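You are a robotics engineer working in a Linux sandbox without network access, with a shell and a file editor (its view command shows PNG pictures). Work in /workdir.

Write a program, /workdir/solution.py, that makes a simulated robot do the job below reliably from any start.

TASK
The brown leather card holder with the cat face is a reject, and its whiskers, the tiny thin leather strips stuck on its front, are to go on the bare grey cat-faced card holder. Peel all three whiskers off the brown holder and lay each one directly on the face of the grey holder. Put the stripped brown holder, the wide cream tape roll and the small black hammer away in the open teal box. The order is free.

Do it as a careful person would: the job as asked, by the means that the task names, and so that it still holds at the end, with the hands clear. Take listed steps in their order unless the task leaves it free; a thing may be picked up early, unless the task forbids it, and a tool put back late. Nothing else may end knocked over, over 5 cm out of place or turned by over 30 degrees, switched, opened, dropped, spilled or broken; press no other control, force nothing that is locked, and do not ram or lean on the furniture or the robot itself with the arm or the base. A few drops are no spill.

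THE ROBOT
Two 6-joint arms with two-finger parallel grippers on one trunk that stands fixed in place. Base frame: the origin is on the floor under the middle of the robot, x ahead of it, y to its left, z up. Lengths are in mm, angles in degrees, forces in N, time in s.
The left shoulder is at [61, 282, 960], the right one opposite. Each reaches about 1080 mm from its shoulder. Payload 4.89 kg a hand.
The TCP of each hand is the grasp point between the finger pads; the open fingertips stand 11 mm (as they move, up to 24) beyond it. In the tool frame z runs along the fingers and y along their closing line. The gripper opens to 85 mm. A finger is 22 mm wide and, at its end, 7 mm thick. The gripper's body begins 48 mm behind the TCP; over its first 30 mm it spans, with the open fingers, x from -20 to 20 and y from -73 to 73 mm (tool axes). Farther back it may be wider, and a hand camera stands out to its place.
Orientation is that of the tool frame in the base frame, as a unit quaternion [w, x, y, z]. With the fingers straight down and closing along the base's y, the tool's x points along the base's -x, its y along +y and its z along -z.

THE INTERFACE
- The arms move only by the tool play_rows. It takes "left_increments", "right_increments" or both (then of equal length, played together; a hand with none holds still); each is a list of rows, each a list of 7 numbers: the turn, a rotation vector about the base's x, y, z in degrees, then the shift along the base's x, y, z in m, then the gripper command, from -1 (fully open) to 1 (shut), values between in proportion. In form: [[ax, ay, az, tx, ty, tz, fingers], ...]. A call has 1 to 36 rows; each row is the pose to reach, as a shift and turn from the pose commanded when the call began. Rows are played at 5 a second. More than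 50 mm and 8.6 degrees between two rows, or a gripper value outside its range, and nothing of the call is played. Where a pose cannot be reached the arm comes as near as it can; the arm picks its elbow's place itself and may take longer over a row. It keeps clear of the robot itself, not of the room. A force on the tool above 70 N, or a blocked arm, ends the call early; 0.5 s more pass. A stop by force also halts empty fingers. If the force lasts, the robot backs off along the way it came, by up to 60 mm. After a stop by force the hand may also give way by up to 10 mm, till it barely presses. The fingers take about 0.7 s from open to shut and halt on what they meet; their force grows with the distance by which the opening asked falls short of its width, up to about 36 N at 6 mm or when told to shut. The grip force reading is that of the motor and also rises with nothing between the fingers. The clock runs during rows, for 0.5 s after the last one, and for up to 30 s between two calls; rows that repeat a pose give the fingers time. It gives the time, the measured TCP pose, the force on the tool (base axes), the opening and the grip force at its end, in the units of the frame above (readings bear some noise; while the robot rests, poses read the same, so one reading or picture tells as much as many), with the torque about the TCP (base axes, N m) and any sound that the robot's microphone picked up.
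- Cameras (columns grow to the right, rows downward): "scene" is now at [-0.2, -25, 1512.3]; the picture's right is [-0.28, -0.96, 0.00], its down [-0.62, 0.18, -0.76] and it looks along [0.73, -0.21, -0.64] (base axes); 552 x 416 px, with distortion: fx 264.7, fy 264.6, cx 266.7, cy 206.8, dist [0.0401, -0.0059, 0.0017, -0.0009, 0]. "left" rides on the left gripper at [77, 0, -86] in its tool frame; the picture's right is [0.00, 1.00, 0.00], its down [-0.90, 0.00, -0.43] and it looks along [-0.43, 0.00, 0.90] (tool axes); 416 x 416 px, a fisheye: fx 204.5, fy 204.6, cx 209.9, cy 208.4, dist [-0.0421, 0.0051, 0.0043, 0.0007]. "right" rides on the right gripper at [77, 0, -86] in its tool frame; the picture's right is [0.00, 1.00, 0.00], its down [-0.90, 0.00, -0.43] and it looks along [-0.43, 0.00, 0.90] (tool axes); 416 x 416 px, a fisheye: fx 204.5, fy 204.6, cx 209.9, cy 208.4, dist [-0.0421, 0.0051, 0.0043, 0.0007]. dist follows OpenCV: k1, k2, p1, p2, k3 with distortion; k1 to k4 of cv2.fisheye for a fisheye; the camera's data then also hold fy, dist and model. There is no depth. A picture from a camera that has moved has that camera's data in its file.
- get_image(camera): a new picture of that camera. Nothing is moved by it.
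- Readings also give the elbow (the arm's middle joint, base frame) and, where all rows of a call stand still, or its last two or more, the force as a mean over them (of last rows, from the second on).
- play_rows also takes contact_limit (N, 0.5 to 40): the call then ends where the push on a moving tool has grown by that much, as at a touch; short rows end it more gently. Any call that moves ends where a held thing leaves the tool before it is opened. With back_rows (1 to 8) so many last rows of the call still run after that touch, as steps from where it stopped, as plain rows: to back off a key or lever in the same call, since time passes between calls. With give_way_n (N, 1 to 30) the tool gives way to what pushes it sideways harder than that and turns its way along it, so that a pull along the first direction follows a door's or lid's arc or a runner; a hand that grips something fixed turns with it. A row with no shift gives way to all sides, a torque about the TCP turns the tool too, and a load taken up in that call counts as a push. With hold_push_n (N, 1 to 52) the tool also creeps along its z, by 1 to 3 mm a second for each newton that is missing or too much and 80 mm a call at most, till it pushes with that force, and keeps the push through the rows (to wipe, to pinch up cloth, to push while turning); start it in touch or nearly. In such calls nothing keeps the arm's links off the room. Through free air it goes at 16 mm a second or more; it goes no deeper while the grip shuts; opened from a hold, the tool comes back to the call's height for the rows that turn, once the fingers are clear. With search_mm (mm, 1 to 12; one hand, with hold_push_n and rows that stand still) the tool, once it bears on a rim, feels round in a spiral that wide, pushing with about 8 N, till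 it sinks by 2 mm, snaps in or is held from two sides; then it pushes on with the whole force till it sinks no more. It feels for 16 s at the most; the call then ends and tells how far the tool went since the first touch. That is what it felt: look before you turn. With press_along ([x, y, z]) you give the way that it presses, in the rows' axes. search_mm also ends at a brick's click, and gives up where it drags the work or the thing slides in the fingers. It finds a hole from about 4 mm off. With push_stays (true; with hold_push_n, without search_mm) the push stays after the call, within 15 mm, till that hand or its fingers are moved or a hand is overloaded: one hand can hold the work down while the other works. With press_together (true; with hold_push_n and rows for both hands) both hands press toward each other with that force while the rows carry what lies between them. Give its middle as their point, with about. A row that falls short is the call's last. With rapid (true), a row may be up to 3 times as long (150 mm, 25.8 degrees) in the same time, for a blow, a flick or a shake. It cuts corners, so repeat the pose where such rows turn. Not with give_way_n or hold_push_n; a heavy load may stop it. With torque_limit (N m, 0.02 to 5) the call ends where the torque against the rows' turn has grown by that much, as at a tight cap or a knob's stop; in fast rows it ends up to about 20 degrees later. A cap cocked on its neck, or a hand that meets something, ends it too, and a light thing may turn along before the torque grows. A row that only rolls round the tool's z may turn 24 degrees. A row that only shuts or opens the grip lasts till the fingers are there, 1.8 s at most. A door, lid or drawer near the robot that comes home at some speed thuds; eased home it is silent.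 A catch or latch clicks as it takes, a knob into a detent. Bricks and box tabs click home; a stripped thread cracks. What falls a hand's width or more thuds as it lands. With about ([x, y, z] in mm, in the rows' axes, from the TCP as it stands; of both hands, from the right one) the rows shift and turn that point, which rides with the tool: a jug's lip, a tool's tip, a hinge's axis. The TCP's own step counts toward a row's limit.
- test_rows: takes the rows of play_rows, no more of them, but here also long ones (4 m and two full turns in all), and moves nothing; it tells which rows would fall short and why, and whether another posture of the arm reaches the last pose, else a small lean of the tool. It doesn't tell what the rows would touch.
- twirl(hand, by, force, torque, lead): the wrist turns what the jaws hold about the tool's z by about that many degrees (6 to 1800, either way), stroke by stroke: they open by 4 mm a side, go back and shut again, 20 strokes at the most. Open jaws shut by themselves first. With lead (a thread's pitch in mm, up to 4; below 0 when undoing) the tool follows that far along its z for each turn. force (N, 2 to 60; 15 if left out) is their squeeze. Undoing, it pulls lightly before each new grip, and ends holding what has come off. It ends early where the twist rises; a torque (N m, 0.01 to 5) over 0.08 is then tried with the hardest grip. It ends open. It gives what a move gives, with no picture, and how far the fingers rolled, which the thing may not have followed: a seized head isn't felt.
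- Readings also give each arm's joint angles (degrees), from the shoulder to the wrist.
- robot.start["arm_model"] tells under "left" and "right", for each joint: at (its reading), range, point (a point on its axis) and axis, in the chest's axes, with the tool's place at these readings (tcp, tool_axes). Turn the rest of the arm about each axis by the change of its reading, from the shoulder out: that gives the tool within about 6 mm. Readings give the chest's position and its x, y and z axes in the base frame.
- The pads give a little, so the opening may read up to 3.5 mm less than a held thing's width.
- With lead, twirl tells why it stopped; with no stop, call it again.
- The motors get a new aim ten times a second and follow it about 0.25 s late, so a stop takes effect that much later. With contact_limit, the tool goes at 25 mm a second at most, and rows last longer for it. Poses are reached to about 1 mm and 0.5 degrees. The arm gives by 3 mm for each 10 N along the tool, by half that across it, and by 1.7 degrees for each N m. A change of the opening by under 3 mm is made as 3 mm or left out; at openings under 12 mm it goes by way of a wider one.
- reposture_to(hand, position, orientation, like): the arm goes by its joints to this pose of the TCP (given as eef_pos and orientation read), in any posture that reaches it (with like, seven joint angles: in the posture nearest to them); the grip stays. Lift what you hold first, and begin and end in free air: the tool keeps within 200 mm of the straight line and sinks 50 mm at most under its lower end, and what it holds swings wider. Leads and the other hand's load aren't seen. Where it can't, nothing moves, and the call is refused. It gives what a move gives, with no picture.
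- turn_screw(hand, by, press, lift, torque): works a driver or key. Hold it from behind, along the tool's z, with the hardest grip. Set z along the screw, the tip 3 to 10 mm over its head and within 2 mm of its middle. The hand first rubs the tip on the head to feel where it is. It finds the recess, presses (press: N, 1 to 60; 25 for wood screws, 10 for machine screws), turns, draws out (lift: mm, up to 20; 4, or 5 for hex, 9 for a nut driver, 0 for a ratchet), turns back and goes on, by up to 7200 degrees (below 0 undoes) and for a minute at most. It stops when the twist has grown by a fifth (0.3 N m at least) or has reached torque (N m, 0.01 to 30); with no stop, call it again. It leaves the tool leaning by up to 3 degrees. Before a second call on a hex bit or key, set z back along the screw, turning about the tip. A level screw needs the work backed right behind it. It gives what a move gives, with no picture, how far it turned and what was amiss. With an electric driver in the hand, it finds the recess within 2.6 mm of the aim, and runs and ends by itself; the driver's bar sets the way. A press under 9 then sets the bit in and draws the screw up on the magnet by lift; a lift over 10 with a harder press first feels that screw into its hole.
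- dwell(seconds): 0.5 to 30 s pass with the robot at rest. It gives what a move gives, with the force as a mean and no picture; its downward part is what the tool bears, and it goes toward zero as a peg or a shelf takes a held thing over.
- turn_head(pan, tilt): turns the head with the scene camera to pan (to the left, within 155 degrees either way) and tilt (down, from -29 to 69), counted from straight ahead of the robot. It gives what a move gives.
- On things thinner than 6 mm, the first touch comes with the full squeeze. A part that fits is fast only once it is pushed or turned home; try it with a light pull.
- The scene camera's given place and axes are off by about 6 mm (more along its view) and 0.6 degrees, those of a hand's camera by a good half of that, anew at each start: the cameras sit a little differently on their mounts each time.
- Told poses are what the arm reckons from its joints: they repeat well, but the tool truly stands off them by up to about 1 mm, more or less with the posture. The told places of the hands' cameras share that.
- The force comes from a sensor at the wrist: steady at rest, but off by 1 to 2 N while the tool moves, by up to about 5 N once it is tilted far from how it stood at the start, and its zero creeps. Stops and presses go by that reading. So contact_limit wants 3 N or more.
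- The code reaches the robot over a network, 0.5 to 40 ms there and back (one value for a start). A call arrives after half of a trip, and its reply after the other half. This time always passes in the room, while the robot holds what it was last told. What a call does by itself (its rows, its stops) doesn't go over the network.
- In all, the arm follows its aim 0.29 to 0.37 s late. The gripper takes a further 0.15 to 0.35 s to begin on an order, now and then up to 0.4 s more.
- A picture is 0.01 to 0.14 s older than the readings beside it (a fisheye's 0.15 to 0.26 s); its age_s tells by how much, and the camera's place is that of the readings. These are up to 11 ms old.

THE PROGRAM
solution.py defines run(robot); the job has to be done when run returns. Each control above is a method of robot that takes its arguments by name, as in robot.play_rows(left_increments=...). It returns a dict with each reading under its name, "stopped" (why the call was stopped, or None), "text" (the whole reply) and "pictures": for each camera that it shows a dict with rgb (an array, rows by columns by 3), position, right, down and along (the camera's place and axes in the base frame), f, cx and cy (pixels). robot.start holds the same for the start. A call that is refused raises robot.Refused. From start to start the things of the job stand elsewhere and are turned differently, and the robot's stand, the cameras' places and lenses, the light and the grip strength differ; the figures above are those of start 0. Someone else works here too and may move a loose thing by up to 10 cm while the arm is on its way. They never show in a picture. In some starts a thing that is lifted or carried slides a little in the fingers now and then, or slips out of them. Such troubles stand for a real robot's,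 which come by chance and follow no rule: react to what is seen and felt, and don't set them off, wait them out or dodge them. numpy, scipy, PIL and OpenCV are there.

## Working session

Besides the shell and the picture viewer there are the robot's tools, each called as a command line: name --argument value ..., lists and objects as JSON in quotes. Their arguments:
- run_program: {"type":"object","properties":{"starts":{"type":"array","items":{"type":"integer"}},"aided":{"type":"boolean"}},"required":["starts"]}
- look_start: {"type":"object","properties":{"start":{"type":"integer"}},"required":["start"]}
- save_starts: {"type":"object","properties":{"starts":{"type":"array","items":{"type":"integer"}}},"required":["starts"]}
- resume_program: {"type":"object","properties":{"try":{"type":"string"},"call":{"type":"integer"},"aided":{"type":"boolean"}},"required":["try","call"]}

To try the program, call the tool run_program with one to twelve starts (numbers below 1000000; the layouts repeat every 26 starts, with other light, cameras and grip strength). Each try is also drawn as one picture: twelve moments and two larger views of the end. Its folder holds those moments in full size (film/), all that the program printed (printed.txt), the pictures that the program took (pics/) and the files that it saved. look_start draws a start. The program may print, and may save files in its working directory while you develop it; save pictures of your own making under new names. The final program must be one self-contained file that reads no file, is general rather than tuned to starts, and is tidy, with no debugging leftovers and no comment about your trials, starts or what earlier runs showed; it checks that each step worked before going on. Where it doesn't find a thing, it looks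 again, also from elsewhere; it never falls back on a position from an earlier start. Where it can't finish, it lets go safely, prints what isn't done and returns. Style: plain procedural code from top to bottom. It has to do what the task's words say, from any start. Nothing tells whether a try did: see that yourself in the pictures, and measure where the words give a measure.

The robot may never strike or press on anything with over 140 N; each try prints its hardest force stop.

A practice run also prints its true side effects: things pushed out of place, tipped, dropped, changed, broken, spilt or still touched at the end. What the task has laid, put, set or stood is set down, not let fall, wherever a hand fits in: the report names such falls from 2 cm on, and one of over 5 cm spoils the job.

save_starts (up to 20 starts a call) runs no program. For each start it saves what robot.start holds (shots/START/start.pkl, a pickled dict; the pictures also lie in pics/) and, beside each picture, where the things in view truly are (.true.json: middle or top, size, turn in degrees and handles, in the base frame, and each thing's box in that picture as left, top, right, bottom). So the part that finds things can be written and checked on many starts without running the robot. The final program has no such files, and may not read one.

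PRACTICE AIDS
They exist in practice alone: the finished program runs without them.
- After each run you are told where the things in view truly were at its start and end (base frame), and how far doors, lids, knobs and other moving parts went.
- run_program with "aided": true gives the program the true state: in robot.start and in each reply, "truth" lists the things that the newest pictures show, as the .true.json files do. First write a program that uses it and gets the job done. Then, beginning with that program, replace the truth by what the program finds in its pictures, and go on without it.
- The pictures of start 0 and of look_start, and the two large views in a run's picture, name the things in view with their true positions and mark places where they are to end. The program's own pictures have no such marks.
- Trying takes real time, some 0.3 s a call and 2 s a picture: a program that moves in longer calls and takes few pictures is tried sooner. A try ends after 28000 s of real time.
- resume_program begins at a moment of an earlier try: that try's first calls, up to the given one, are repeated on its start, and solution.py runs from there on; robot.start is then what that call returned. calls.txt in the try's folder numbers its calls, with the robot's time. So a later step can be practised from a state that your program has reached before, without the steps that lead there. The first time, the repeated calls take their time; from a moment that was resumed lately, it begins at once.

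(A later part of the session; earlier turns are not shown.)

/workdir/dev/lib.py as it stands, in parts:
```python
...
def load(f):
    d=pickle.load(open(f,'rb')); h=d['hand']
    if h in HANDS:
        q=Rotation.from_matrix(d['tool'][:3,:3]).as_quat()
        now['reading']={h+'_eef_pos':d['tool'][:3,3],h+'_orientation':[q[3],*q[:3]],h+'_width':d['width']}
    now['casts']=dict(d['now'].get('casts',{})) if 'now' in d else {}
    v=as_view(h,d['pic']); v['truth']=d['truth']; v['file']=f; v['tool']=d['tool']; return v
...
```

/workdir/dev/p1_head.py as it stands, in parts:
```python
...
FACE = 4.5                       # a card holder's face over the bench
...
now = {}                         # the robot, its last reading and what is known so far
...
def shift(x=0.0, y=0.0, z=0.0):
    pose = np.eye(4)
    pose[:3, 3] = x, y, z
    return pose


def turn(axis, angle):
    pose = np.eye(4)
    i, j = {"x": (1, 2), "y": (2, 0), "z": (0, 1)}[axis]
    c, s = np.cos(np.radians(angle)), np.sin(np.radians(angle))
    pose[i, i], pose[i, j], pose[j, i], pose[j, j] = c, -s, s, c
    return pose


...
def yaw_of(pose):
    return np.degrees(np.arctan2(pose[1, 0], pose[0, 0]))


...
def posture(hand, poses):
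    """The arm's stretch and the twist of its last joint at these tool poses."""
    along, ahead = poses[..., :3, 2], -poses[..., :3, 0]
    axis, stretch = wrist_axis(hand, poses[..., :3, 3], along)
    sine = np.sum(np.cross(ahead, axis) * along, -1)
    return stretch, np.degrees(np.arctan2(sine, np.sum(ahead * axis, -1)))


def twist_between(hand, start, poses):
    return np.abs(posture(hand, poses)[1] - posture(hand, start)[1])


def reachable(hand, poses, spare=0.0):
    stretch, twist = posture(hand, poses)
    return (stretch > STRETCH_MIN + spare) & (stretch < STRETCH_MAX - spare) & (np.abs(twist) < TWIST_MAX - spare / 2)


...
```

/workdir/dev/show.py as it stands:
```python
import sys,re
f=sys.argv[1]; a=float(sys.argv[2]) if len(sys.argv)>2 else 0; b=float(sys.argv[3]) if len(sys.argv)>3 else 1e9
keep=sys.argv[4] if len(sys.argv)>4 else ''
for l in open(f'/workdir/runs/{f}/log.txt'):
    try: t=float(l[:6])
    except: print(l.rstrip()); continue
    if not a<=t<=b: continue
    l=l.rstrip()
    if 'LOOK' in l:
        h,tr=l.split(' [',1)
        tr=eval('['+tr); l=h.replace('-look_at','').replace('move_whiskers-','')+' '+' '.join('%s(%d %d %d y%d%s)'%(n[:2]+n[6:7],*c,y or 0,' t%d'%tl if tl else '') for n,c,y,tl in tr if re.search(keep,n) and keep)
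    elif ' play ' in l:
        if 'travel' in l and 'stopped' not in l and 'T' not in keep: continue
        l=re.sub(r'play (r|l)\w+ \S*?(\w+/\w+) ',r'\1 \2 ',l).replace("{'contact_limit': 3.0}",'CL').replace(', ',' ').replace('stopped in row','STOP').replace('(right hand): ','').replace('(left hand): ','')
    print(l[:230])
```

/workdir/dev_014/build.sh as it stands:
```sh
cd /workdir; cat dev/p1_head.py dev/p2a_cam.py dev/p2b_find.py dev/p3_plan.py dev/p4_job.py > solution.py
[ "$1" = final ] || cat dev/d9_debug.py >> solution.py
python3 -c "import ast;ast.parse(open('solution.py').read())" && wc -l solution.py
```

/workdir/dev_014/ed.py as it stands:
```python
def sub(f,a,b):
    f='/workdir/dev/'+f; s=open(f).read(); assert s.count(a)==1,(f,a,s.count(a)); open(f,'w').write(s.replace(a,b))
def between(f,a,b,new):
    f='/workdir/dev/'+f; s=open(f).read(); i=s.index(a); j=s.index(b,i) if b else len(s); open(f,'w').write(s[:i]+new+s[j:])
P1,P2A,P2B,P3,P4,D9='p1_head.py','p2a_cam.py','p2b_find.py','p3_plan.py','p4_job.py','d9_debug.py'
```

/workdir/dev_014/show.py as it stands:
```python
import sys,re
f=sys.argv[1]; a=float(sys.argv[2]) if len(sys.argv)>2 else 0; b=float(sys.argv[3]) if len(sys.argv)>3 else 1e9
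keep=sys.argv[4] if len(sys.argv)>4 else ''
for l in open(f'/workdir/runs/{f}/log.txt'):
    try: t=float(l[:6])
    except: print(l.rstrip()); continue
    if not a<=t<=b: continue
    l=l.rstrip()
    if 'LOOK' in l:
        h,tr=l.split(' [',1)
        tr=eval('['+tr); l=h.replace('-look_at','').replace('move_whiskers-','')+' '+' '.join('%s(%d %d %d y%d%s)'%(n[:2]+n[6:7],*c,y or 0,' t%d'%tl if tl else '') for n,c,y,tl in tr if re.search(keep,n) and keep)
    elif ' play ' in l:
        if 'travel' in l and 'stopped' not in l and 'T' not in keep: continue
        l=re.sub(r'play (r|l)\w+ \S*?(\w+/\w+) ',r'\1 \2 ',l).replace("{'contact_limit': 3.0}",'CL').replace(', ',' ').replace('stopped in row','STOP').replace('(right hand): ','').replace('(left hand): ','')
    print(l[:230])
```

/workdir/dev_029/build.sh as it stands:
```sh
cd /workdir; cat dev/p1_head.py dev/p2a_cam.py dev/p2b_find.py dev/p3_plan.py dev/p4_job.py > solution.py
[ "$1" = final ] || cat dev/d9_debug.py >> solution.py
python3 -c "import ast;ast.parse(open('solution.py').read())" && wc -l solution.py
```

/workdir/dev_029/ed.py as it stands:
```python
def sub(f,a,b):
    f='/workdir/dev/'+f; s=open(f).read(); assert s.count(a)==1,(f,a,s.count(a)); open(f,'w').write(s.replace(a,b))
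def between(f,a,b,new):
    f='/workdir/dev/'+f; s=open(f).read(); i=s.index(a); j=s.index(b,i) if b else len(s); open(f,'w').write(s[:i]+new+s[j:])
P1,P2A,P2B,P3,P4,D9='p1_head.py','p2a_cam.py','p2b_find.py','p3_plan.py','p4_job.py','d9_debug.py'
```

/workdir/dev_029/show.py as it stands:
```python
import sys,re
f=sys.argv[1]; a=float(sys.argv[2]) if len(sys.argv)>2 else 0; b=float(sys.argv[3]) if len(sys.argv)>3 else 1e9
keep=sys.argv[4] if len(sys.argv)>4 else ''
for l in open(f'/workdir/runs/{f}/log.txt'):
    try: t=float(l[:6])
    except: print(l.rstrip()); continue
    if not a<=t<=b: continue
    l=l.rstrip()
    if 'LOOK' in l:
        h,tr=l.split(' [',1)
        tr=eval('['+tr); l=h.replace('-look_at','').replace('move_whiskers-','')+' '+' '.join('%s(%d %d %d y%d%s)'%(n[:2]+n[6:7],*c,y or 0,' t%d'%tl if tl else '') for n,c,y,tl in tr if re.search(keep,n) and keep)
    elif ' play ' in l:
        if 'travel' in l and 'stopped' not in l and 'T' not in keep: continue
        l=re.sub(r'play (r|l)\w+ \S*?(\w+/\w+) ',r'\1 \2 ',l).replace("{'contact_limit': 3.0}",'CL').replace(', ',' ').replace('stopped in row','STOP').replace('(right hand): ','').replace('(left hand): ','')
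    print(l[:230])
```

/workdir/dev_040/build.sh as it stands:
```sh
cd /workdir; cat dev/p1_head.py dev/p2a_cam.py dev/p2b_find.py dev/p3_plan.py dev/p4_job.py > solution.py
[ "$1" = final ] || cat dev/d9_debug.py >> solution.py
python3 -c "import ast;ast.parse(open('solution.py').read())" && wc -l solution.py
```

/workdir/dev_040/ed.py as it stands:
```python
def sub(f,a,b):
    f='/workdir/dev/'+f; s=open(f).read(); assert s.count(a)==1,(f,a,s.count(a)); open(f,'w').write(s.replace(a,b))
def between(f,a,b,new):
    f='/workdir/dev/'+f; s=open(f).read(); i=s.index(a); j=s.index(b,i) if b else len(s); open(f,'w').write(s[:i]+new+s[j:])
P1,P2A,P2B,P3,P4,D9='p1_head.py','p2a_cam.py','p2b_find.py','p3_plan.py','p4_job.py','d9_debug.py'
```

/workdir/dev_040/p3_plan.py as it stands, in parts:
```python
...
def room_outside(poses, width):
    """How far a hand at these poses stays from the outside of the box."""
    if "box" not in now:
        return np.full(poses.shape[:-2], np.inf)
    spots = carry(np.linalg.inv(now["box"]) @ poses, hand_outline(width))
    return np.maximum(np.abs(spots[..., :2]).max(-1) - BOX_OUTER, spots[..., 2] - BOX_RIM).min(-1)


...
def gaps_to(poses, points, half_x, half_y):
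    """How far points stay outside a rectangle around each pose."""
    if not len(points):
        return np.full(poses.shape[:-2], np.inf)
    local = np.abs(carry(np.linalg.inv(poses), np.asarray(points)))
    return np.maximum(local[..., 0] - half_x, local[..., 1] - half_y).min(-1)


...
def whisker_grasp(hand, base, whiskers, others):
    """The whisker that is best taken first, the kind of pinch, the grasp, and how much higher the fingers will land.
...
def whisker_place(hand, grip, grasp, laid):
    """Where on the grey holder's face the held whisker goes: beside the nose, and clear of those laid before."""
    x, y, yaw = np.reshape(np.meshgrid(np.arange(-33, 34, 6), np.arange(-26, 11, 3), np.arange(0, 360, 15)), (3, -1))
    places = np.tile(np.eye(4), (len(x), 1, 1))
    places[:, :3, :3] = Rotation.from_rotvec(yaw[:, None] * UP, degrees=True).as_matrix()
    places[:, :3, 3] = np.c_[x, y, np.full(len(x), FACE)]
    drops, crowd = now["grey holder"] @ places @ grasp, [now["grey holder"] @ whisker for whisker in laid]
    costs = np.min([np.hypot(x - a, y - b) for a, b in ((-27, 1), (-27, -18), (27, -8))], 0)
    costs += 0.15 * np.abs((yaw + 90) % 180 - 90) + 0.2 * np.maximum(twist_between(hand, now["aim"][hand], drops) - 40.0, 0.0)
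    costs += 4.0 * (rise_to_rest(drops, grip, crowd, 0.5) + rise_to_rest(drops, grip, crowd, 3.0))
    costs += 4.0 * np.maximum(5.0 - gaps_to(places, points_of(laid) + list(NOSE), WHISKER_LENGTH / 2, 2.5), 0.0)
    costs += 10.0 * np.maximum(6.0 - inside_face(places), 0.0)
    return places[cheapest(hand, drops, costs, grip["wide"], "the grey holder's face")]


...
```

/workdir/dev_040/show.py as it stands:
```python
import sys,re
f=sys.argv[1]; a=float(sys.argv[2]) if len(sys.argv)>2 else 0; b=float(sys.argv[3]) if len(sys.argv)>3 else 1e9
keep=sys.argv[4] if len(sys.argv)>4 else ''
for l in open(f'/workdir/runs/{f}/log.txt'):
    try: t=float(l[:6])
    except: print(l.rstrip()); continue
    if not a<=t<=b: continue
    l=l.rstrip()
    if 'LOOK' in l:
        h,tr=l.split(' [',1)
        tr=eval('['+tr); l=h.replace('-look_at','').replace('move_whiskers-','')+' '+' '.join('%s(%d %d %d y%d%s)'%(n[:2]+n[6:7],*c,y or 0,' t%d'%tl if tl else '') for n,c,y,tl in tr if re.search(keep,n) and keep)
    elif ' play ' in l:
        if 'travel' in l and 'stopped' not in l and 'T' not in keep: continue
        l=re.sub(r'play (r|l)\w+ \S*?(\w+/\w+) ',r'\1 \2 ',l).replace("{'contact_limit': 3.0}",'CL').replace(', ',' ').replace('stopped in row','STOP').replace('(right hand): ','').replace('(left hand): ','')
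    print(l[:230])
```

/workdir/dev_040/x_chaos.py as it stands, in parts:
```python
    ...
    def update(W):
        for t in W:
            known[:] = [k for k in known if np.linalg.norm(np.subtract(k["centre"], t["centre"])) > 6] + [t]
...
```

View /workdir/v.png

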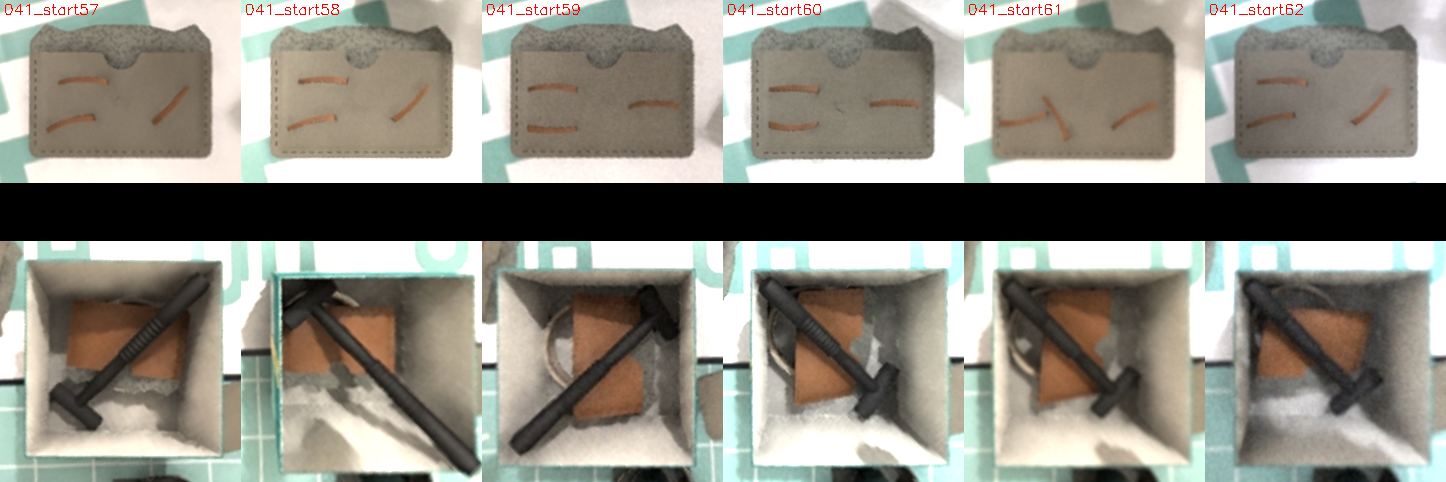

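```bash
cd /workdir && python3 dev/show.py 041_start61 100 200 'strips|lay_whisker|peel lif' | cut -c1-210; echo; python3 dev/show.py 041_start62 235 345 'TROUB|LOOK|close_on|slide|spot brown' | cut -c1-200
```

```text
 105.0 LOOK 16_whiskers_on_brown 
 105.0   still brown holder (538.5 44.7 750.0 y-46) (538.1 43.0 750.0 y-45) 0.83 True
 105.0   calibrate True [-1.9  1.   5.9] [-0.29  0.   -0.25]
 105.0   strips ['(27.6 -17.8 4.5 y48)', '(-25.5 -18.2 4.5 y-157)', '(-23.7 1.7 4.5 y158)']
 116.7 LOOK 17_take_whisker-look_past 
 116.7   still brown holder (538.1 43.0 750.0 y-45) (538.6 42.9 750.0 y-45) 0.94 True
 120.4 r take_whisker/touch 11 CL [545.2 10.8 777.2] goal [545.6 10.8 768.2] tilt 0 F [0.1 0.0 1.0] T [0.02 0.0 0.01] w 36.8 STOP 7 the force on the tool changed
 121.3 r move_whiskers/take_whisker 1  [545.4 10.6 778.2] goal [545.2 10.8 778.1] tilt 0 F [0.2 0.1 -0.1] T [0.0 0.02 0.01] w 36.8
 123.5 r take_whisker/set_fingers 6  [545.4 10.7 778.3] goal [545.2 10.8 778.1] tilt 0 F [0.1 0.2 0.3] T [0.0 0.01 0.0] w 26.0
 125.2 r peel/peel 5  [545.0 10.9 797.7] goal [545.2 10.8 798.0] tilt 0 F [0.2 0.1 0.5] T [0.0 0.01 -0.01] w 26.0
 125.2 LOOK 18_take_whisker-peel-peel 
 125.2   peel lifted 0.66 stayed 0.95
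 128.1 r lay_whisker/bring 8  [651.9 -114.9 784.6] goal [652.0 -114.2 784.7] tilt 0 F [0.2 0.1 0.4] T [0.0 0.03 0.0] w 26.0
 128.1 LOOK 19_lay_whisker 
 128.1   glance grey holder 0.94 0.41 d2.0 True
 130.3 r lay_whisker/touch 8 CL [652.1 -114.8 778.3] goal [652.0 -114.2 773.7] tilt 0 F [0.2 0.2 1.5] T [0.0 0.03 0.01] w 26.0 STOP 8 the force on the tool changed
 131.2 r move_whiskers/lay_whisker 1  [652.0 -114.8 778.9] goal [652.1 -114.8 779.1] tilt 0 F [0.5 -0.1 0.3] T [0.02 0.07 0.01] w 26.0
 133.4 r release/set_fingers 6  [652.0 -114.8 779.0] goal [652.1 -114.8 779.1] tilt 0 F [0.5 0.3 0.0] T [-0.03 0.07 0.01] w 35.2
 134.9 r move_whiskers/lay_whisker 4  [651.9 -115.0 790.8] goal [652.1 -114.8 791.1] tilt 0 F [0.1 0.2 0.5] T [-0.02 0.01 -0.01] w 35.2
 139.9 LOOK 20_s-whiskers_on_grey-locate-follow 
 139.9   spot grey holder (649.7 -84.6 750.0 y-59) 0.93
 139.9   strips ['(27.9 -12.2 4.5 y-153)']
 143.5 LOOK 21_take_whisker-look_past 
 143.5   still brown holder (538.6 42.9 750.0 y-45) (539.8 43.1 750.0 y-45) 0.95 True
 146.8 r take_whisker/touch 11 CL [500.6 51.5 778.7] goal [500.6 51.5 769.5] tilt 0 F [0.1 0.3 1.1] T [-0.05 -0.01 0.0] w 14.0 STOP 7 the force on the tool changed
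 148.4 r take_whisker/press 5 {'hold_push_n': 3.5} [500.6 51.5 778.6] goal [500.6 51.5 778.7] tilt 0 F [-0.2 0.1 3.6] T [-0.02 -0.02 0.0] w 14.0
 150.7 r take_whisker/set_fingers 6  [500.6 51.6 778.6] goal [500.6 51.5 778.6] tilt 0 F [-0.3 -0.4 3.5] T [-0.06 0.01 0.0] w 7.5
 152.4 r take_whisker/press 5 {'hold_push_n': 3.5} [500.6 51.7 778.6] goal [500.6 51.5 778.6] tilt 0 F [-0.3 -0.3 3.4] T [-0.03 0.0 0.0] w 7.5
 154.6 r take_whisker/set_fingers 6  [500.6 51.8 778.5] goal [500.6 51.7 778.6] tilt 0 F [-0.2 0.5 3.0] T [-0.03 -0.01 0.02] w 3.6
 156.3 r peel/peel 5  [500.9 51.9 796.6] goal [500.6 51.7 798.0] tilt 0 F [-0.2 0.5 -0.2] T [-0.06 -0.03 0.0] w 3.2
 156.3 LOOK 22_take_whisker-peel-peel 
 156.3   peel lifted 0.49 stayed 0.93
 159.2 r lay_whisker/bring 8  [616.3 -62.7 785.1] goal [616.5 -62.5 786.0] tilt 0 F [-0.2 0.5 0.2] T [-0.06 -0.03 0.01] w 3.2
 159.2 LOOK 23_lay_whisker 
 159.2   glance grey holder 0.92 0.75 d0.5 True
 161.1 r lay_whisker/touch 8 CL [616.6 -62.4 779.5] goal [616.5 -62.5 775.0] tilt 0 F [-0.2 0.1 0.9] T [-0.03 0.0 0.01] w 3.2 STOP 7 the force on the tool changed
 162.0 r move_whiskers/lay_whisker 1  [616.6 -62.5 780.5] goal [616.6 -62.4 780.3] tilt 0 F [0.1 0.2 0.1] T [-0.02 0.0 0.02] w 3.2
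 164.4 r release/set_fingers 6  [616.6 -62.5 780.5] goal [616.6 -62.4 780.3] tilt 0 F [0.3 0.4 0.3] T [-0.04 0.02 0.01] w 12.7
 165.9 r move_whiskers/lay_whisker 4  [616.1 -62.6 792.0] goal [616.6 -62.4 792.3] tilt 0 F [0.2 0.4 0.0] T [-0.05 0.02 0.0] w 12.7
 169.4 LOOK 24_s-whiskers_on_grey-locate-follow 
 169.4   spot grey holder (649.5 -84.4 750.0 y-59) 0.94
 169.4   strips ['(-33.9 -16.2 4.5 y-169)', '(27.9 -12.2 4.5 y-152)']
 174.3 LOOK 25_take_whisker-look_past 
 174.3   still brown holder (539.8 43.1 750.0 y-45) (539.8 45.0 750.0 y-42) 0.92 True
 177.8 r take_whisker/touch 11 CL [519.9 60.4 777.8] goal [519.8 60.4 769.2] tilt 0 F [0.0 0.2 1.7] T [-0.03 -0.03 0.01] w 36.8 STOP 8 the force on the tool changed
 178.7 r move_whiskers/take_whisker 1  [519.8 60.3 778.8] goal [519.9 60.4 778.7] tilt 0 F [0.1 0.2 0.2] T [-0.02 0.0 0.01] w 36.4
 180.9 r take_whisker/set_fingers 6  [519.8 60.3 778.9] goal [519.9 60.4 778.7] tilt 0 F [0.2 0.5 0.3] T [-0.05 0.01 0.01] w 26.0
 182.6 r peel/peel 5  [519.8 60.6 798.6] goal [519.9 60.4 798.0] tilt 0 F [0.1 0.3 -0.2] T [-0.02 -0.01 -0.01] w 26.0
 182.6 LOOK 26_take_whisker-peel-peel 
 182.6   peel lifted 0.55 stayed 0.90
 186.0 r lay_whisker/bring 11  [625.8 -76.7 784.4] goal [626.3 -76.7 784.7] tilt 0 F [0.4 0.3 0.0] T [-0.02 0.05 -0.01] w 26.0
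 186.0 LOOK 27_lay_whisker 
 186.0   glance grey holder 0.92 0.70 d0.7 True
 188.1 r lay_whisker/touch 8 CL [626.2 -76.6 778.9] goal [626.3 -76.7 773.7] tilt 0 F [0.3 0.3 0.6] T [-0.04 0.04 0.0] w 26.0 STOP 7 the force on the tool changed
 189.0 r move_whiskers/lay_whisker 1  [626.3 -76.6 779.8] goal [626.2 -76.6 779.7] tilt 0 F [0.1 0.4 0.4] T [-0.05 0.01 0.0] w 26.0
 191.2 r release/set_fingers 6  [626.3 -76.5 779.9] goal [626.2 -76.6 779.7] tilt 0 F [0.1 0.4 0.1] T [-0.05 0.02 0.01] w 34.8
 192.7 r move_whiskers/lay_whisker 4  [626.0 -76.5 791.0] goal [626.2 -76.6 791.7] tilt 0 F [-0.2 0.5 0.1] T [-0.06 -0.04 -0.01] w 34.8
 196.3 LOOK 28_s-whiskers_on_grey-locate-follow 
 196.3   spot grey holder (649.8 -84.2 750.0 y-59) 0.93
 196.3   strips ['(-32.4 -15.7 4.5 y-167)', '(27.9 -12.5 4.5 y-152)', '(-14.3 -15.4 4.5 y120)']

 240.0 r take/travel 19  [559.0 152.3 831.8] goal [559.3 152.5 832.1] tilt 24 F [-0.8 -0.3 0.0] T [0.07 -0.07 -0.06] w 70.4
 240.0 LOOK 36_put_away-take 
 240.0   still brown holder (538.3 184.5 750.0 y-45) (537.8 185.0 750.0 y-45) 0.93 True
 242.9 r close_on/touch 10 {'contact_limit': 6.0} [558.3 152.6 783.5] goal [558.8 153.0 784.1] tilt 24 F [-0.7 -0.3 0.4] T [0.06 -0.06 -0.03] w 70.4
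 245.4 r close_on/touch 11 CL [558.3 152.5 769.9] goal [558.8 153.0 764.1] tilt 24 F [-0.7 -0.6 1.0] T [0.09 -0.02 -0.04] w 70.4 STOP 10 the force on the tool change
 246.3 r take/close_on 1  [557.9 152.5 771.3] goal [558.3 152.5 771.7] tilt 24 F [-0.6 -0.3 0.0] T [0.06 -0.02 -0.05] w 70.4
 248.8 r close_on/set_fingers 6  [558.8 152.2 773.1] goal [558.3 152.5 771.7] tilt 24 F [-1.4 -1.4 4.8] T [0.03 0.06 -0.07] w 58.8
 252.4 r lower_into_box/bring 20  [709.4 101.6 931.9] goal [782.0 77.3 949.7] tilt 2 F [-0.4 -0.2 -0.3] T [0.03 -0.04 -0.01] w 4.3 STOP 14 the held thing left the tool ['heard: thud']
 252.4 TROUBLE stopped in row 14 (right hand): the held thing left the tool; the commanded pose is now the measured one
 254.2 r recover/set_fingers 6  [709.4 101.6 932.0] goal [709.4 101.6 931.9] tilt 8 F [-0.8 -0.1 0.2] T [0.02 -0.09 -0.03] w 0.0
 256.6 r release/set_fingers 6  [709.4 101.6 932.1] goal [709.4 101.6 931.9] tilt 8 F [-0.9 -0.2 0.2] T [0.03 -0.11 -0.02] w 10.8
 257.4 r recover/recover 1  [709.4 101.6 932.1] goal [709.4 101.6 931.9] tilt 8 F [-0.8 -0.2 0.2] T [0.04 -0.09 -0.04] w 10.8
 259.4 r look_at/travel 6  [778.5 58.2 953.4] goal [778.9 58.4 954.0] tilt 0 F [-0.3 -0.2 0.2] T [0.01 -0.05 -0.01] w 85.3
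 259.4 LOOK 37_put_away-is_in_box-locate-follow 
 259.4   spot box (802.9 94.4 750.0 y45) 0.94
 259.4   spot brown holder (822.7 57.0 847.0 y-135) 0.00
 262.6 r look_at/travel 10  [537.8 153.9 923.7] goal [537.8 153.9 924.0] tilt 0 F [-0.4 -0.2 0.0] T [0.02 -0.07 -0.01] w 85.3
 262.6 LOOK 38_put_away-is_in_box-follow 
 262.6   spot brown holder (665.1 134.6 750.0 y-129) 0.73
 262.6   spot brown holder (665.3 134.6 750.0 y-129) 0.73
 266.9 r look_at/travel 7  [657.4 104.7 923.7] goal [657.2 104.5 924.0] tilt 0 F [0.0 -0.3 0.1] T [0.03 0.01 0.0] w 85.3
 266.9 LOOK 39_put_away-is_in_box-follow 
 266.9   spot brown holder (663.4 135.6 750.0 y-130) 0.77
 272.4 r take/travel 11  [633.6 112.2 832.3] goal [633.1 112.2 832.1] tilt 24 F [0.8 1.1 1.1] T [-0.14 0.19 -0.01] w 70.4
 272.4 LOOK 40_put_away-take 
 272.4   still brown holder (663.4 135.6 750.0 y-130) (664.1 135.4 750.0 y-130) 0.75 True
 275.2 r close_on/touch 10 {'contact_limit': 6.0} [633.6 112.4 784.1] goal [633.7 112.0 784.1] tilt 24 F [0.9 1.2 0.6] T [-0.14 0.16 -0.01] w 70.4
 277.2 r close_on/touch 11 CL [633.7 112.3 776.3] goal [633.7 112.0 764.1] tilt 24 F [0.9 0.5 1.2] T [-0.06 0.09 0.01] w 70.4 STOP 7 the force on the tool changed
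 277.2 TROUBLE the fingers came down on something beside the brown holder
 279.1 r recover/recover 6  [633.4 112.2 919.6] goal [633.7 112.3 920.0] tilt 24 F [0.4 0.3 0.8] T [-0.03 0.08 0.0] w 70.4
 281.2 r look_at/travel 7  [767.9 64.7 953.7] goal [768.1 64.9 954.0] tilt 0 F [-0.5 -0.6 0.4] T [0.07 -0.06 -0.02] w 85.3
 281.2 LOOK 41_put_away-is_in_box-locate-follow 
 281.2   spot box (803.2 94.4 750.0 y45) 0.94
 281.2   spot brown holder (713.8 152.8 847.0 y45) 0.30
 283.9 r look_at/travel 7  [648.6 108.0 923.6] goal [648.5 108.4 924.0] tilt 0 F [-0.5 -1.2 0.0] T [0.16 -0.07 -0.02] w 85.3
 283.9 LOOK 42_put_away-is_in_box-follow 
 283.9   spot brown holder (663.5 135.3 750.0 y-130) 0.78
 289.9 r park/travel 18  [529.6 -500.6 1150.0] goal [530.0 -500.0 1150.0] tilt 0 F [-0.4 -0.7 -0.3] T [0.09 -0.05 -0.01] w 85.3
 294.0 l look_at/travel 17  [820.8 76.7 954.2] goal [821.5 76.2 954.0] tilt 0 F [-0.4 -0.2 -0.1] T [0.03 -0.05 0.01] w 85.3
 294.0 LOOK 43_put_away-take-locate-follow 
 294.0   spot box (801.9 94.4 750.0 y45) 0.93
 296.5 l look_at/travel 7  [684.3 114.1 924.0] goal [685.5 113.3 924.0] tilt 0 F [-0.3 -0.5 0.0] T [0.09 -0.04 0.02] w 85.3
 296.5 LOOK 44_put_away-take-locate-follow 
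 296.5   spot brown holder (663.0 135.1 750.0 y-130) 0.77
 302.5 l take/travel 19  [648.2 131.2 832.6] goal [648.9 130.9 832.2] tilt 32 F [0.1 -1.2 -0.3] T [0.2 -0.02 0.14] w 70.4
 302.5 LOOK 45_put_away-take 
 302.5   still brown holder (663.0 135.1 750.0 y-130) (662.6 135.4 750.0 y-130) 0.78 True
 305.4 l close_on/touch 10 {'contact_limit': 6.0} [648.4 131.8 784.5] goal [648.5 131.3 784.2] tilt 32 F [0.1 -1.3 -0.2] T [0.19 0.01 0.15] w 70.4
 307.4 l close_on/touch 11 CL [648.2 132.0 775.0] goal [648.5 131.3 764.2] tilt 32 F [0.1 -1.5 0.4] T [0.18 -0.03 0.15] w 70.4 STOP 8 the force on the tool changed
 307.4 TROUBLE the fingers came down on something beside the brown holder
 309.3 l recover/recover 6  [647.9 131.9 919.7] goal [648.2 132.0 920.0] tilt 32 F [-0.1 -1.0 -1.0] T [0.2 -0.06 0.09] w 70.4
 311.7 l look_at/travel 8  [788.3 71.9 954.0] goal [789.0 72.0 954.0] tilt 0 F [-0.4 -0.4 -0.3] T [0.06 -0.05 0.0] w 85.3
 311.7 LOOK 46_put_away-is_in_box-locate-follow 
 311.7   spot box (802.1 94.3 750.0 y45) 0.91
 311.7   spot brown holder (717.0 158.5 847.0 y48) 0.29
 314.4 l look_at/travel 7  [646.4 108.3 924.0] goal [647.0 108.5 924.0] tilt 0 F [-0.5 -0.3 -0.3] T [0.06 -0.07 0.0] w 85.3
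 314.4 LOOK 47_put_away-is_in_box-follow 
 314.4   spot brown holder (662.3 135.1 750.0 y-131) 0.76
 321.3 l take/travel 15  [670.0 149.2 921.7] goal [670.5 149.2 921.5] tilt 25 F [-0.5 -0.1 0.3] T [0.01 -0.06 0.01] w 70.4
 325.0 l take/travel 15  [683.7 173.2 831.7] goal [684.2 173.0 831.9] tilt 40 F [0.1 0.1 1.4] T [0.07 -0.02 -0.02] w 70.4
 325.0 LOOK 48_put_away-take 
 325.0   still brown holder (662.3 135.1 750.0 y-131) (661.8 135.2 750.0 y-130) 0.76 True
 327.8 l close_on/touch 10 {'contact_limit': 6.0} [683.7 173.3 784.0] goal [683.3 173.4 783.9] tilt 40 F [0.1 0.2 1.4] T [0.05 -0.02 -0.02] w 70.4
 330.3 l close_on/touch 11 CL [683.4 173.3 770.9] goal [683.3 173.4 763.9] tilt 40 F [-0.1 0.0 2.7] T [0.04 -0.01 -0.07] w 70.4 STOP 10 the force on the tool changed
 331.2 l take/close_on 1  [682.5 173.6 772.0] goal [683.4 173.3 772.3] tilt 40 F [0.6 -0.1 0.9] T [0.06 0.08 -0.09] w 70.4
 333.5 l close_on/set_fingers 6  [683.5 173.4 773.5] goal [683.4 173.3 772.3] tilt 40 F [0.1 0.7 3.7] T [0.03 -0.09 -0.02] w 59.2
 336.4 l lower_into_box/bring 11  [820.6 115.6 956.5] goal [821.4 116.1 956.9] tilt 14 F [-0.4 0.3 0.0] T [-0.04 -0.03 0.01] w 59.2
 336.4 LOOK 49_put_away-lower_into_box 
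 336.4   glance box 0.87 0.34 d1.5 True
 340.6 l put_away/lower_into_box 17 CL [821.1 115.6 890.2] goal [821.4 116.1 890.3] tilt 14 F [0.1 -0.2 0.0] T [0.04 0.03 -0.03] w 59.2
 344.5 l put_away/lower_into_box 16 CL [821.2 115.6 828.0] goal [821.4 116.1 827.9] tilt 14 F [-0.4 0.4 1.4] T [-0.13 -0.02 0.04] w 59.2
```

```bash
cd /workdir && cat > /tmp/j.py <<'E'
exec(open('/workdir/dev/lib.py').read())
f=glob.glob('/workdir/runs/041_start61/24_*.pkl')[0]; d=pickle.load(open(f,'rb')); now.update(d['now']); v=load(f)
now.update(stowed=['tape roll'],failed=[],aim={'right':d['tool']},hand='right')
W=lambda x,y,a: shift(x,y,FACE)@turn('z',a)
i,grip,grasp,rise=whisker_grasp('right','brown holder',[W(-23.7,1.7,158)],[])
print(grip,grasp[:3,3],yaw_of(grasp))
d=pickle.load(open(glob.glob('/workdir/runs/041_start61/26_*.pkl')[0],'rb')); now.update(d['now']); now['aim']['right']=d['tool']
print('twist',posture('right',d['tool']))
_c=cheapest
def cheapest(hand,poses,costs,width,what,room=8.0):
    c=costs + 0.02 * twist_between(hand, now["aim"][hand], poses); ok=reachable(hand,poses,4.0)
    P=np.linalg.inv(now['grey holder'])@poses@np.linalg.inv(grasp)
    for i in np.argsort(c)[:8]: print('  ',P[i][:2,3],round(yaw_of(P[i])),round(c[i],1),ok[i],round(float(room_outside(poses[i],width))),round(float(posture(hand,poses[i])[1])))
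    for i in range(len(P)):
        if abs(P[i][0,3]+27)<1 and P[i][1,3]>0 and P[i][1,3]<8 and abs(P[i][1,0])<.01: print(' *',P[i][:2,3],round(yaw_of(P[i])),round(c[i],1),ok[i],round(float(room_outside(poses[i],width))),round(float(posture(hand,poses[i])[1])))
    return _c(hand,poses,costs,width,what,room)
p=whisker_place('right',grip,grasp,[W(-33.9,-16.2,-169),W(27.9,-12.2,-152)]); print(p[:2,3],yaw_of(p))
E
python3 /tmp/j.py
```

```text
{'wide': 36.0, 'held': (23.5, 29.0)} [-0.    4.   23.17] -90.00000000000001
twist (np.float64(558.6401145929585), np.float64(170.94122488464384))
   [-21.   1.] 165 12.3 False 7 176
   [-21.   4.] 165 15.3 False 7 176
   [-27.   7.] 165 15.7 False 7 175
   [-27.  10.] 165 19.3 False 7 175
   [-21.   1.] 150 19.9 True 7 161
   [-21.  -2.] 150 21.1 True 7 161
   [-21.   7.] 165 21.4 False 7 176
   [-21.  -5.] 150 22.9 True 7 161
 * [-27.   1.] 0 34.2 True 39 10
 * [-27.   1.] 180 91.0 False 7 -170
 * [-27.   4.] 0 42.0 True 36 10
 * [-27.   4.] 180 74.0 False 7 -170
 * [-27.   7.] 0 49.8 True 33 10
 * [-27.   7.] 180 77.8 False 7 -170
[-15. -14.] 119.99999999999999
```

```bash
cd /workdir && python3 - <<'E'
exec(open('dev/ed.py').read())
sub(P3,'costs += 4.0 * np.maximum(5.0 - gaps_to(places','costs += 8.0 * np.maximum(5.5 - gaps_to(places')
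E
python3 /tmp/j.py | tail -1; sh dev/build.sh
```

```text
[-15.  -8.] 119.99999999999999
1619 solution.py
```

run_program --starts '[63,64,65,66,67,68]'

```text
start 63: the program ran to its end; ended at 328 s after 148 calls; force stops 0; side effects: none; picture: runs/042_start63/film.png
truly, at the start (base frame, mm): cat card holder middle [756.0, -49.0, 753.0], turned -59.0 degrees; brown cat holder middle [645.0, 79.0, 753.0], turned -45.0 degrees; double-sided tape roll middle [809.0, 108.0, 762.0], turned -45.0 degrees; small hammer middle [963.0, -214.0, 758.0], turned -68.0 degrees; leather offcut middle [534.0, 203.0, 752.0], turned -45.0 degrees; leather offcut middle [493.0, 244.0, 751.0], turned -45.0 degrees; leather offcut middle [518.0, 201.0, 752.0], turned -45.0 degrees; leather offcut middle [522.0, 185.0, 752.0], turned -45.0 degrees; leather offcut middle [481.0, 209.0, 751.0], turned -45.0 degrees; leather offcut middle [498.0, 188.0, 750.0], turned -45.0 degrees; leather offcut middle [459.0, 236.0, 751.0], turned -45.0 degrees; tape liner scrap middle [461.0, 225.0, 752.0], turned -45.0 degrees; thread wisp middle [459.0, 216.0, 750.0], turned -45.0 degrees; folded leather liner sheet middle [720.0, 343.0, 759.0], its own corners [[481.0, 368.0, 758.0], [483.0, 365.0, 757.0], [699.0, 581.0, 757.0], [697.0, 583.0, 759.0]], 52% lying open; folded faux leather middle [732.0, 338.0, 758.0], its own corners [[600.0, 258.0, 761.0], [482.0, 364.0, 754.0], [699.0, 581.0, 755.0], [697.0, 583.0, 761.0]], 59% lying open; faux leather sheet middle [730.0, 342.0, 753.0], its own corners [[498.0, 373.0, 753.0], [757.0, 101.0, 753.0], [964.0, 316.0, 753.0], [702.0, 578.0, 753.0]], 100% lying open
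truly, at the end (base frame, mm): crooked brown whisker middle [759.0, -79.0, 756.0], turned -28.0 degrees; cat card holder middle [756.0, -49.0, 753.0], turned -59.0 degrees; brown whisker middle [743.0, -25.0, 756.0], turned -59.0 degrees; brown whisker middle [725.0, -36.0, 756.0], turned 122.0 degrees; brown cat holder middle [917.0, -19.0, 776.0], turned -132.0 degrees; gift box top [909.0, -10.0, 754.0], turned -45.0 degrees; double-sided tape roll middle [913.0, -13.0, 763.0], turned -68.0 degrees; small hammer middle [917.0, -8.0, 804.0], turned -3.0 degrees
truly, parts that move: table drawer slides from 0 (shut) to 280 (open) mm: 0 at the start, 0 to 0 on the way, 0 at the end
end 328 s

start 64: the program ran to its end; ended at 306 s after 141 calls; force stops 0; side effects: none; picture: runs/042_start64/film.png
truly, at the start (base frame, mm): cat card holder middle [685.0, 22.0, 753.0], turned -59.0 degrees; brown cat holder middle [574.0, 150.0, 753.0], turned -45.0 degrees; double-sided tape roll middle [738.0, 179.0, 762.0], turned -45.0 degrees; small hammer middle [835.0, -199.0, 758.0], turned -75.0 degrees; leather offcut middle [466.0, 284.0, 751.0], turned -45.0 degrees; folded leather liner sheet middle [649.0, 414.0, 759.0], its own corners [[411.0, 439.0, 758.0], [412.0, 436.0, 757.0], [628.0, 652.0, 757.0], [626.0, 654.0, 759.0]], 52% lying open; leather offcut middle [463.0, 274.0, 752.0], turned -45.0 degrees; folded faux leather middle [661.0, 409.0, 758.0], its own corners [[529.0, 328.0, 761.0], [411.0, 434.0, 754.0], [628.0, 652.0, 755.0], [626.0, 654.0, 761.0]], 59% lying open; leather offcut middle [447.0, 272.0, 752.0], turned -45.0 degrees; leather offcut middle [451.0, 256.0, 752.0], turned -45.0 degrees; faux leather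 sheet middle [659.0, 413.0, 753.0], its own corners [[427.0, 444.0, 753.0], [687.0, 172.0, 753.0], [893.0, 387.0, 753.0], [631.0, 649.0, 753.0]], 100% lying open; leather offcut middle [422.0, 315.0, 751.0], turned -45.0 degrees; faux leather sheet middle [660.0, 411.0, 751.0], its own corners [[427.0, 444.0, 751.0], [686.0, 168.0, 751.0], [895.0, 385.0, 751.0], [631.0, 649.0, 751.0]], 100% lying open; leather offcut middle [427.0, 259.0, 750.0], turned -45.0 degrees; leather offcut middle [410.0, 280.0, 751.0], turned -45.0 degrees; tape liner scrap middle [390.0, 296.0, 752.0], turned -45.0 degrees
truly, at the end (base frame, mm): cat card holder middle [685.0, 22.0, 753.0], turned -59.0 degrees; brown whisker middle [672.0, 46.0, 756.0], turned -59.0 degrees; brown whisker middle [654.0, 36.0, 756.0], turned 122.0 degrees; brown cat holder middle [841.0, 54.0, 776.0], turned -136.0 degrees; gift box top [838.0, 60.0, 754.0], turned -45.0 degrees; double-sided tape roll middle [823.0, 59.0, 763.0], turned -73.0 degrees; small hammer middle [850.0, 61.0, 816.0], turned -1.0 degrees; folded leather liner sheet middle [649.0, 414.0, 758.0], its own corners [[411.0, 439.0, 758.0], [412.0, 436.0, 757.0], [628.0, 652.0, 757.0], [626.0, 654.0, 759.0]], 52% lying open; folded faux leather middle [661.0, 409.0, 758.0], its own corners [[529.0, 328.0, 761.0], [411.0, 434.0, 754.0], [628.0, 652.0, 755.0], [626.0, 654.0, 761.0]], 59% lying open; faux leather sheet middle [659.0, 413.0, 753.0], its own corners [[427.0, 444.0, 753.0], [687.0, 172.0, 753.0], [893.0, 387.0, 753.0], [631.0, 649.0, 753.0]], 100% lying open; faux leather sheet middle [660.0, 411.0, 751.0], its own corners [[427.0, 444.0, 751.0], [686.0, 168.0, 751.0], [895.0, 385.0, 751.0], [631.0, 649.0, 751.0]], 100%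 lying open
truly, parts that move: table drawer slides from 0 (shut) to 280 (open) mm: 0 at the start, 0 to 0 on the way, 0 at the end
end 306 s

start 65: the program ran to its end; ended at 303 s after 144 calls; force stops 0; side effects: none; picture: runs/042_start65/film.png
truly, at the start (base frame, mm): cat card holder middle [685.0, 22.0, 753.0], turned -59.0 degrees; brown cat holder middle [574.0, 150.0, 753.0], turned -45.0 degrees; double-sided tape roll middle [738.0, 178.0, 762.0], turned -45.0 degrees; small hammer middle [876.0, -165.0, 758.0], turned 19.0 degrees; folded leather liner sheet middle [649.0, 413.0, 759.0], its own corners [[411.0, 439.0, 758.0], [413.0, 436.0, 757.0], [628.0, 651.0, 757.0], [626.0, 654.0, 759.0]], 52% lying open; folded faux leather middle [662.0, 408.0, 758.0], its own corners [[529.0, 328.0, 761.0], [411.0, 434.0, 754.0], [628.0, 651.0, 755.0], [626.0, 654.0, 761.0]], 59% lying open; faux leather sheet middle [659.0, 413.0, 753.0], its own corners [[427.0, 444.0, 753.0], [687.0, 171.0, 753.0], [893.0, 387.0, 753.0], [631.0, 648.0, 753.0]], 100% lying open; faux leather sheet middle [660.0, 411.0, 751.0], its own corners [[427.0, 444.0, 751.0], [686.0, 167.0, 751.0], [895.0, 385.0, 751.0], [631.0, 648.0, 751.0]], 100% lying open; leather offcut middle [463.0, 274.0, 752.0], turned -45.0 degrees; leather offcut middle [447.0, 272.0, 752.0], turned -45.0 degrees; leather offcut middle [422.0, 315.0, 751.0], turned -45.0 degrees; leather offcut middle [451.0, 256.0, 752.0], turned -45.0 degrees; leather offcut middle [428.0, 258.0, 750.0], turned -45.0 degrees; leather offcut middle [410.0, 280.0, 751.0], turned -45.0 degrees; leather offcut middle [388.0, 307.0, 751.0], turned -45.0 degrees; tape liner scrap middle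 [390.0, 296.0, 752.0], turned -45.0 degrees
truly, at the end (base frame, mm): cat card holder middle [685.0, 22.0, 753.0], turned -59.0 degrees; brown whisker middle [673.0, 47.0, 756.0], turned -58.0 degrees; brown whisker middle [654.0, 35.0, 756.0], turned 122.0 degrees; brown cat holder middle [830.0, 74.0, 776.0], turned -145.0 degrees; gift box top [838.0, 60.0, 754.0], turned -45.0 degrees; double-sided tape roll middle [822.0, 70.0, 763.0], turned -74.0 degrees; small hammer middle [840.0, 69.0, 801.0], turned 91.0 degrees; folded leather liner sheet middle [649.0, 413.0, 758.0], its own corners [[411.0, 439.0, 758.0], [413.0, 436.0, 757.0], [628.0, 651.0, 757.0], [626.0, 654.0, 759.0]], 52% lying open; folded faux leather middle [662.0, 408.0, 758.0], its own corners [[529.0, 328.0, 761.0], [411.0, 434.0, 754.0], [628.0, 651.0, 755.0], [626.0, 654.0, 761.0]], 59% lying open; faux leather sheet middle [659.0, 413.0, 753.0], its own corners [[427.0, 444.0, 753.0], [687.0, 171.0, 753.0], [893.0, 387.0, 753.0], [631.0, 648.0, 753.0]], 100% lying open; faux leather sheet middle [660.0, 411.0, 751.0], its own corners [[427.0, 444.0, 751.0], [686.0, 167.0, 751.0], [895.0, 385.0, 751.0], [631.0, 648.0, 751.0]], 100% lying open
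truly, parts that move: table drawer slides from 0 (shut) to 280 (open) mm: 0 at the start, 0 to 0 on the way, 0 at the end
end 303 s

start 66: the program ran to its end; ended at 271 s after 126 calls; force stops 0; side effects: none; picture: runs/042_start66/film.png
truly, at the start (base frame, mm): cat card holder middle [614.0, -119.0, 753.0], turned -59.0 degrees; brown cat holder middle [503.0, 8.0, 753.0], turned -45.0 degrees; gift box top [767.0, -81.0, 754.0], turned -45.0 degrees; double-sided tape roll middle [667.0, 37.0, 762.0], turned -45.0 degrees; small hammer middle [804.0, -304.0, 758.0], turned -129.0 degrees; folded faux leather middle [591.0, 267.0, 758.0], its own corners [[459.0, 187.0, 761.0], [341.0, 293.0, 754.0], [558.0, 510.0, 755.0], [555.0, 513.0, 761.0]], 59% lying open; folded leather liner sheet middle [578.0, 272.0, 759.0], its own corners [[340.0, 298.0, 758.0], [342.0, 294.0, 757.0], [558.0, 510.0, 757.0], [555.0, 513.0, 759.0]], 52% lying open; faux leather sheet middle [589.0, 271.0, 753.0], its own corners [[356.0, 302.0, 753.0], [616.0, 30.0, 753.0], [822.0, 245.0, 753.0], [561.0, 507.0, 753.0]], 100% lying open; faux leather sheet middle [589.0, 270.0, 751.0], its own corners [[357.0, 303.0, 751.0], [616.0, 26.0, 751.0], [824.0, 244.0, 751.0], [561.0, 507.0, 751.0]], 100% lying open; leather offcut middle [395.0, 143.0, 751.0], turned -45.0 degrees; leather offcut middle [392.0, 132.0, 752.0], turned -45.0 degrees; leather offcut middle [381.0, 114.0, 752.0], turned -45.0 degrees; leather offcut middle [376.0, 130.0, 752.0], turned -45.0 degrees; leather offcut middle [357.0, 117.0, 750.0], turned -45.0 degrees; leather offcut middle [351.0, 174.0, 751.0], turned -45.0 degrees; leather offcut middle [339.0, 138.0, 751.0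], turned -45.0 degrees
truly, at the end (base frame, mm): cat card holder middle [614.0, -119.0, 753.0], turned -59.0 degrees; brown cat holder middle [766.0, -75.0, 789.0], turned -59.0 degrees; double-sided tape roll middle [744.0, -77.0, 763.0], turned -85.0 degrees; small hammer middle [757.0, -81.0, 803.0], turned 180.0 degrees
truly, parts that move: table drawer slides from 0 (shut) to 280 (open) mm: 0 at the start, 0 to 0 on the way, 0 at the end
end 271 s

start 67: the program ran to its end; ended at 284 s after 129 calls; force stops 0; side effects: none; picture: runs/042_start67/film.png
truly, at the start (base frame, mm): cat card holder middle [720.0, -84.0, 753.0], turned -59.0 degrees; brown cat holder middle [609.0, 43.0, 753.0], turned -45.0 degrees; double-sided tape roll middle [773.0, 72.0, 762.0], turned -45.0 degrees; small hammer middle [891.0, -304.0, 758.0], turned -86.0 degrees; folded leather liner sheet middle [684.0, 307.0, 759.0], its own corners [[446.0, 333.0, 758.0], [448.0, 330.0, 757.0], [664.0, 545.0, 757.0], [661.0, 548.0, 759.0]], 52% lying open; leather offcut middle [498.0, 167.0, 752.0], turned -45.0 degrees; folded faux leather middle [697.0, 302.0, 758.0], its own corners [[565.0, 222.0, 761.0], [447.0, 328.0, 754.0], [664.0, 545.0, 755.0], [661.0, 548.0, 761.0]], 59% lying open; leather offcut middle [483.0, 166.0, 752.0], turned -45.0 degrees; leather offcut middle [487.0, 150.0, 752.0], turned -45.0 degrees; faux leather sheet middle [695.0, 307.0, 753.0], its own corners [[462.0, 338.0, 753.0], [722.0, 65.0, 753.0], [928.0, 281.0, 753.0], [667.0, 542.0, 753.0]], 100% lying open; faux leather sheet middle [695.0, 305.0, 751.0], its own corners [[463.0, 338.0, 751.0], [722.0, 61.0, 751.0], [930.0, 279.0, 751.0], [667.0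, 542.0, 751.0]], 100% lying open; leather offcut middle [457.0, 209.0, 751.0], turned -45.0 degrees; leather offcut middle [463.0, 152.0, 750.0], turned -45.0 degrees; leather offcut middle [445.0, 174.0, 751.0], turned -45.0 degrees; thread wisp middle [424.0, 181.0, 750.0], turned -45.0 degrees; tape liner scrap middle [425.0, 190.0, 752.0], turned -45.0 degrees
truly, at the end (base frame, mm): cat card holder middle [720.0, -84.0, 753.0], turned -59.0 degrees; brown cat holder middle [896.0, -37.0, 776.0], turned -48.0 degrees; double-sided tape roll middle [892.0, -40.0, 763.0], turned -167.0 degrees; small hammer middle [883.0, -47.0, 799.0], turned 0.0 degrees
truly, parts that move: table drawer slides from 0 (shut) to 280 (open) mm: 0 at the start, 0 to 0 on the way, 0 at the end
end 284 s

start 68: the program ran to its end; ended at 316 s after 142 calls; force stops 0; side effects: none; picture: runs/042_start68/film.png
truly, at the start (base frame, mm): cat card holder middle [650.0, 57.0, 753.0], turned -59.0 degrees; brown cat holder middle [538.0, 185.0, 753.0], turned -45.0 degrees; double-sided tape roll middle [703.0, 214.0, 762.0], turned -45.0 degrees; small hammer middle [824.0, -154.0, 758.0], turned -91.0 degrees; folded leather liner sheet middle [614.0, 449.0, 759.0], its own corners [[375.0, 475.0, 758.0], [377.0, 471.0, 757.0], [593.0, 687.0, 757.0], [591.0, 689.0, 759.0]], 52% lying open; folded faux leather middle [626.0, 444.0, 758.0], its own corners [[494.0, 364.0, 761.0], [376.0, 470.0, 754.0], [593.0, 687.0, 755.0], [590.0, 689.0, 761.0]], 59% lying open; faux leather sheet middle [624.0, 448.0, 753.0], its own corners [[391.0, 479.0, 753.0], [651.0, 207.0, 753.0], [858.0, 422.0, 753.0], [596.0, 684.0, 753.0]], 100% lying open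; faux leather sheet middle [625.0, 447.0, 751.0], its own corners [[392.0, 480.0, 751.0], [651.0, 203.0, 751.0], [859.0, 420.0, 751.0], [596.0, 684.0, 751.0]], 100% lying open; leather offcut middle [431.0, 320.0, 751.0], turned -45.0 degrees; leather offcut middle [428.0, 309.0, 752.0], turned -45.0 degrees; leather offcut middle [416.0, 291.0, 752.0], turned -45.0 degrees; leather offcut middle [412.0, 307.0, 752.0], turned -45.0 degrees; leather offcut middle [392.0, 294.0, 750.0], turned -45.0 degrees; leather offcut middle [386.0, 351.0, 751.0], turned -45.0 degrees; leather offcut middle [375.0, 315.0, 751.0], turned -45.0 degrees; tape liner scrap middle [368.0, 320.0, 752.0], turned -44.0 degrees
truly, at the end (base frame, mm): crooked brown whisker middle [620.0, 72.0, 756.0], turned -45.0 degrees; cat card holder middle [650.0, 57.0, 753.0], turned -59.0 degrees; brown whisker middle [643.0, 77.0, 756.0], turned -58.0 degrees; brown whisker middle [657.0, 30.0, 756.0], turned 166.0 degrees; brown cat holder middle [802.0, 91.0, 776.0], turned -137.0 degrees; gift box top [803.0, 95.0, 754.0], turned -45.0 degrees; double-sided tape roll middle [788.0, 95.0, 763.0], turned -76.0 degrees; small hammer middle [823.0, 95.0, 819.0], turned 0.0 degrees; folded leather liner sheet middle [614.0, 449.0, 758.0], its own corners [[375.0, 475.0, 758.0], [377.0, 471.0, 757.0], [593.0, 687.0, 757.0], [591.0, 689.0, 759.0]], 52% lying open; folded faux leather middle [626.0, 444.0, 758.0], its own corners [[494.0, 364.0, 761.0], [376.0, 470.0, 754.0], [593.0, 687.0, 755.0], [590.0, 689.0, 761.0]], 59% lying open; faux leather sheet middle [624.0, 448.0, 753.0], its own corners [[391.0, 479.0, 753.0], [651.0, 207.0, 753.0], [858.0, 422.0, 753.0], [596.0, 684.0, 753.0]],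 100% lying open; faux leather sheet middle [625.0, 447.0, 751.0], its own corners [[392.0, 480.0, 751.0], [651.0, 203.0, 751.0], [859.0, 420.0, 751.0], [596.0, 684.0, 751.0]], 100% lying open; leather offcut middle [431.0, 320.0, 751.0], turned -45.0 degrees; leather offcut middle [386.0, 351.0, 751.0], turned -45.0 degrees
truly, parts that move: table drawer slides from 0 (shut) to 280 (open) mm: 0 at the start, 0 to 0 on the way, 0 at the end
end 316 s
```

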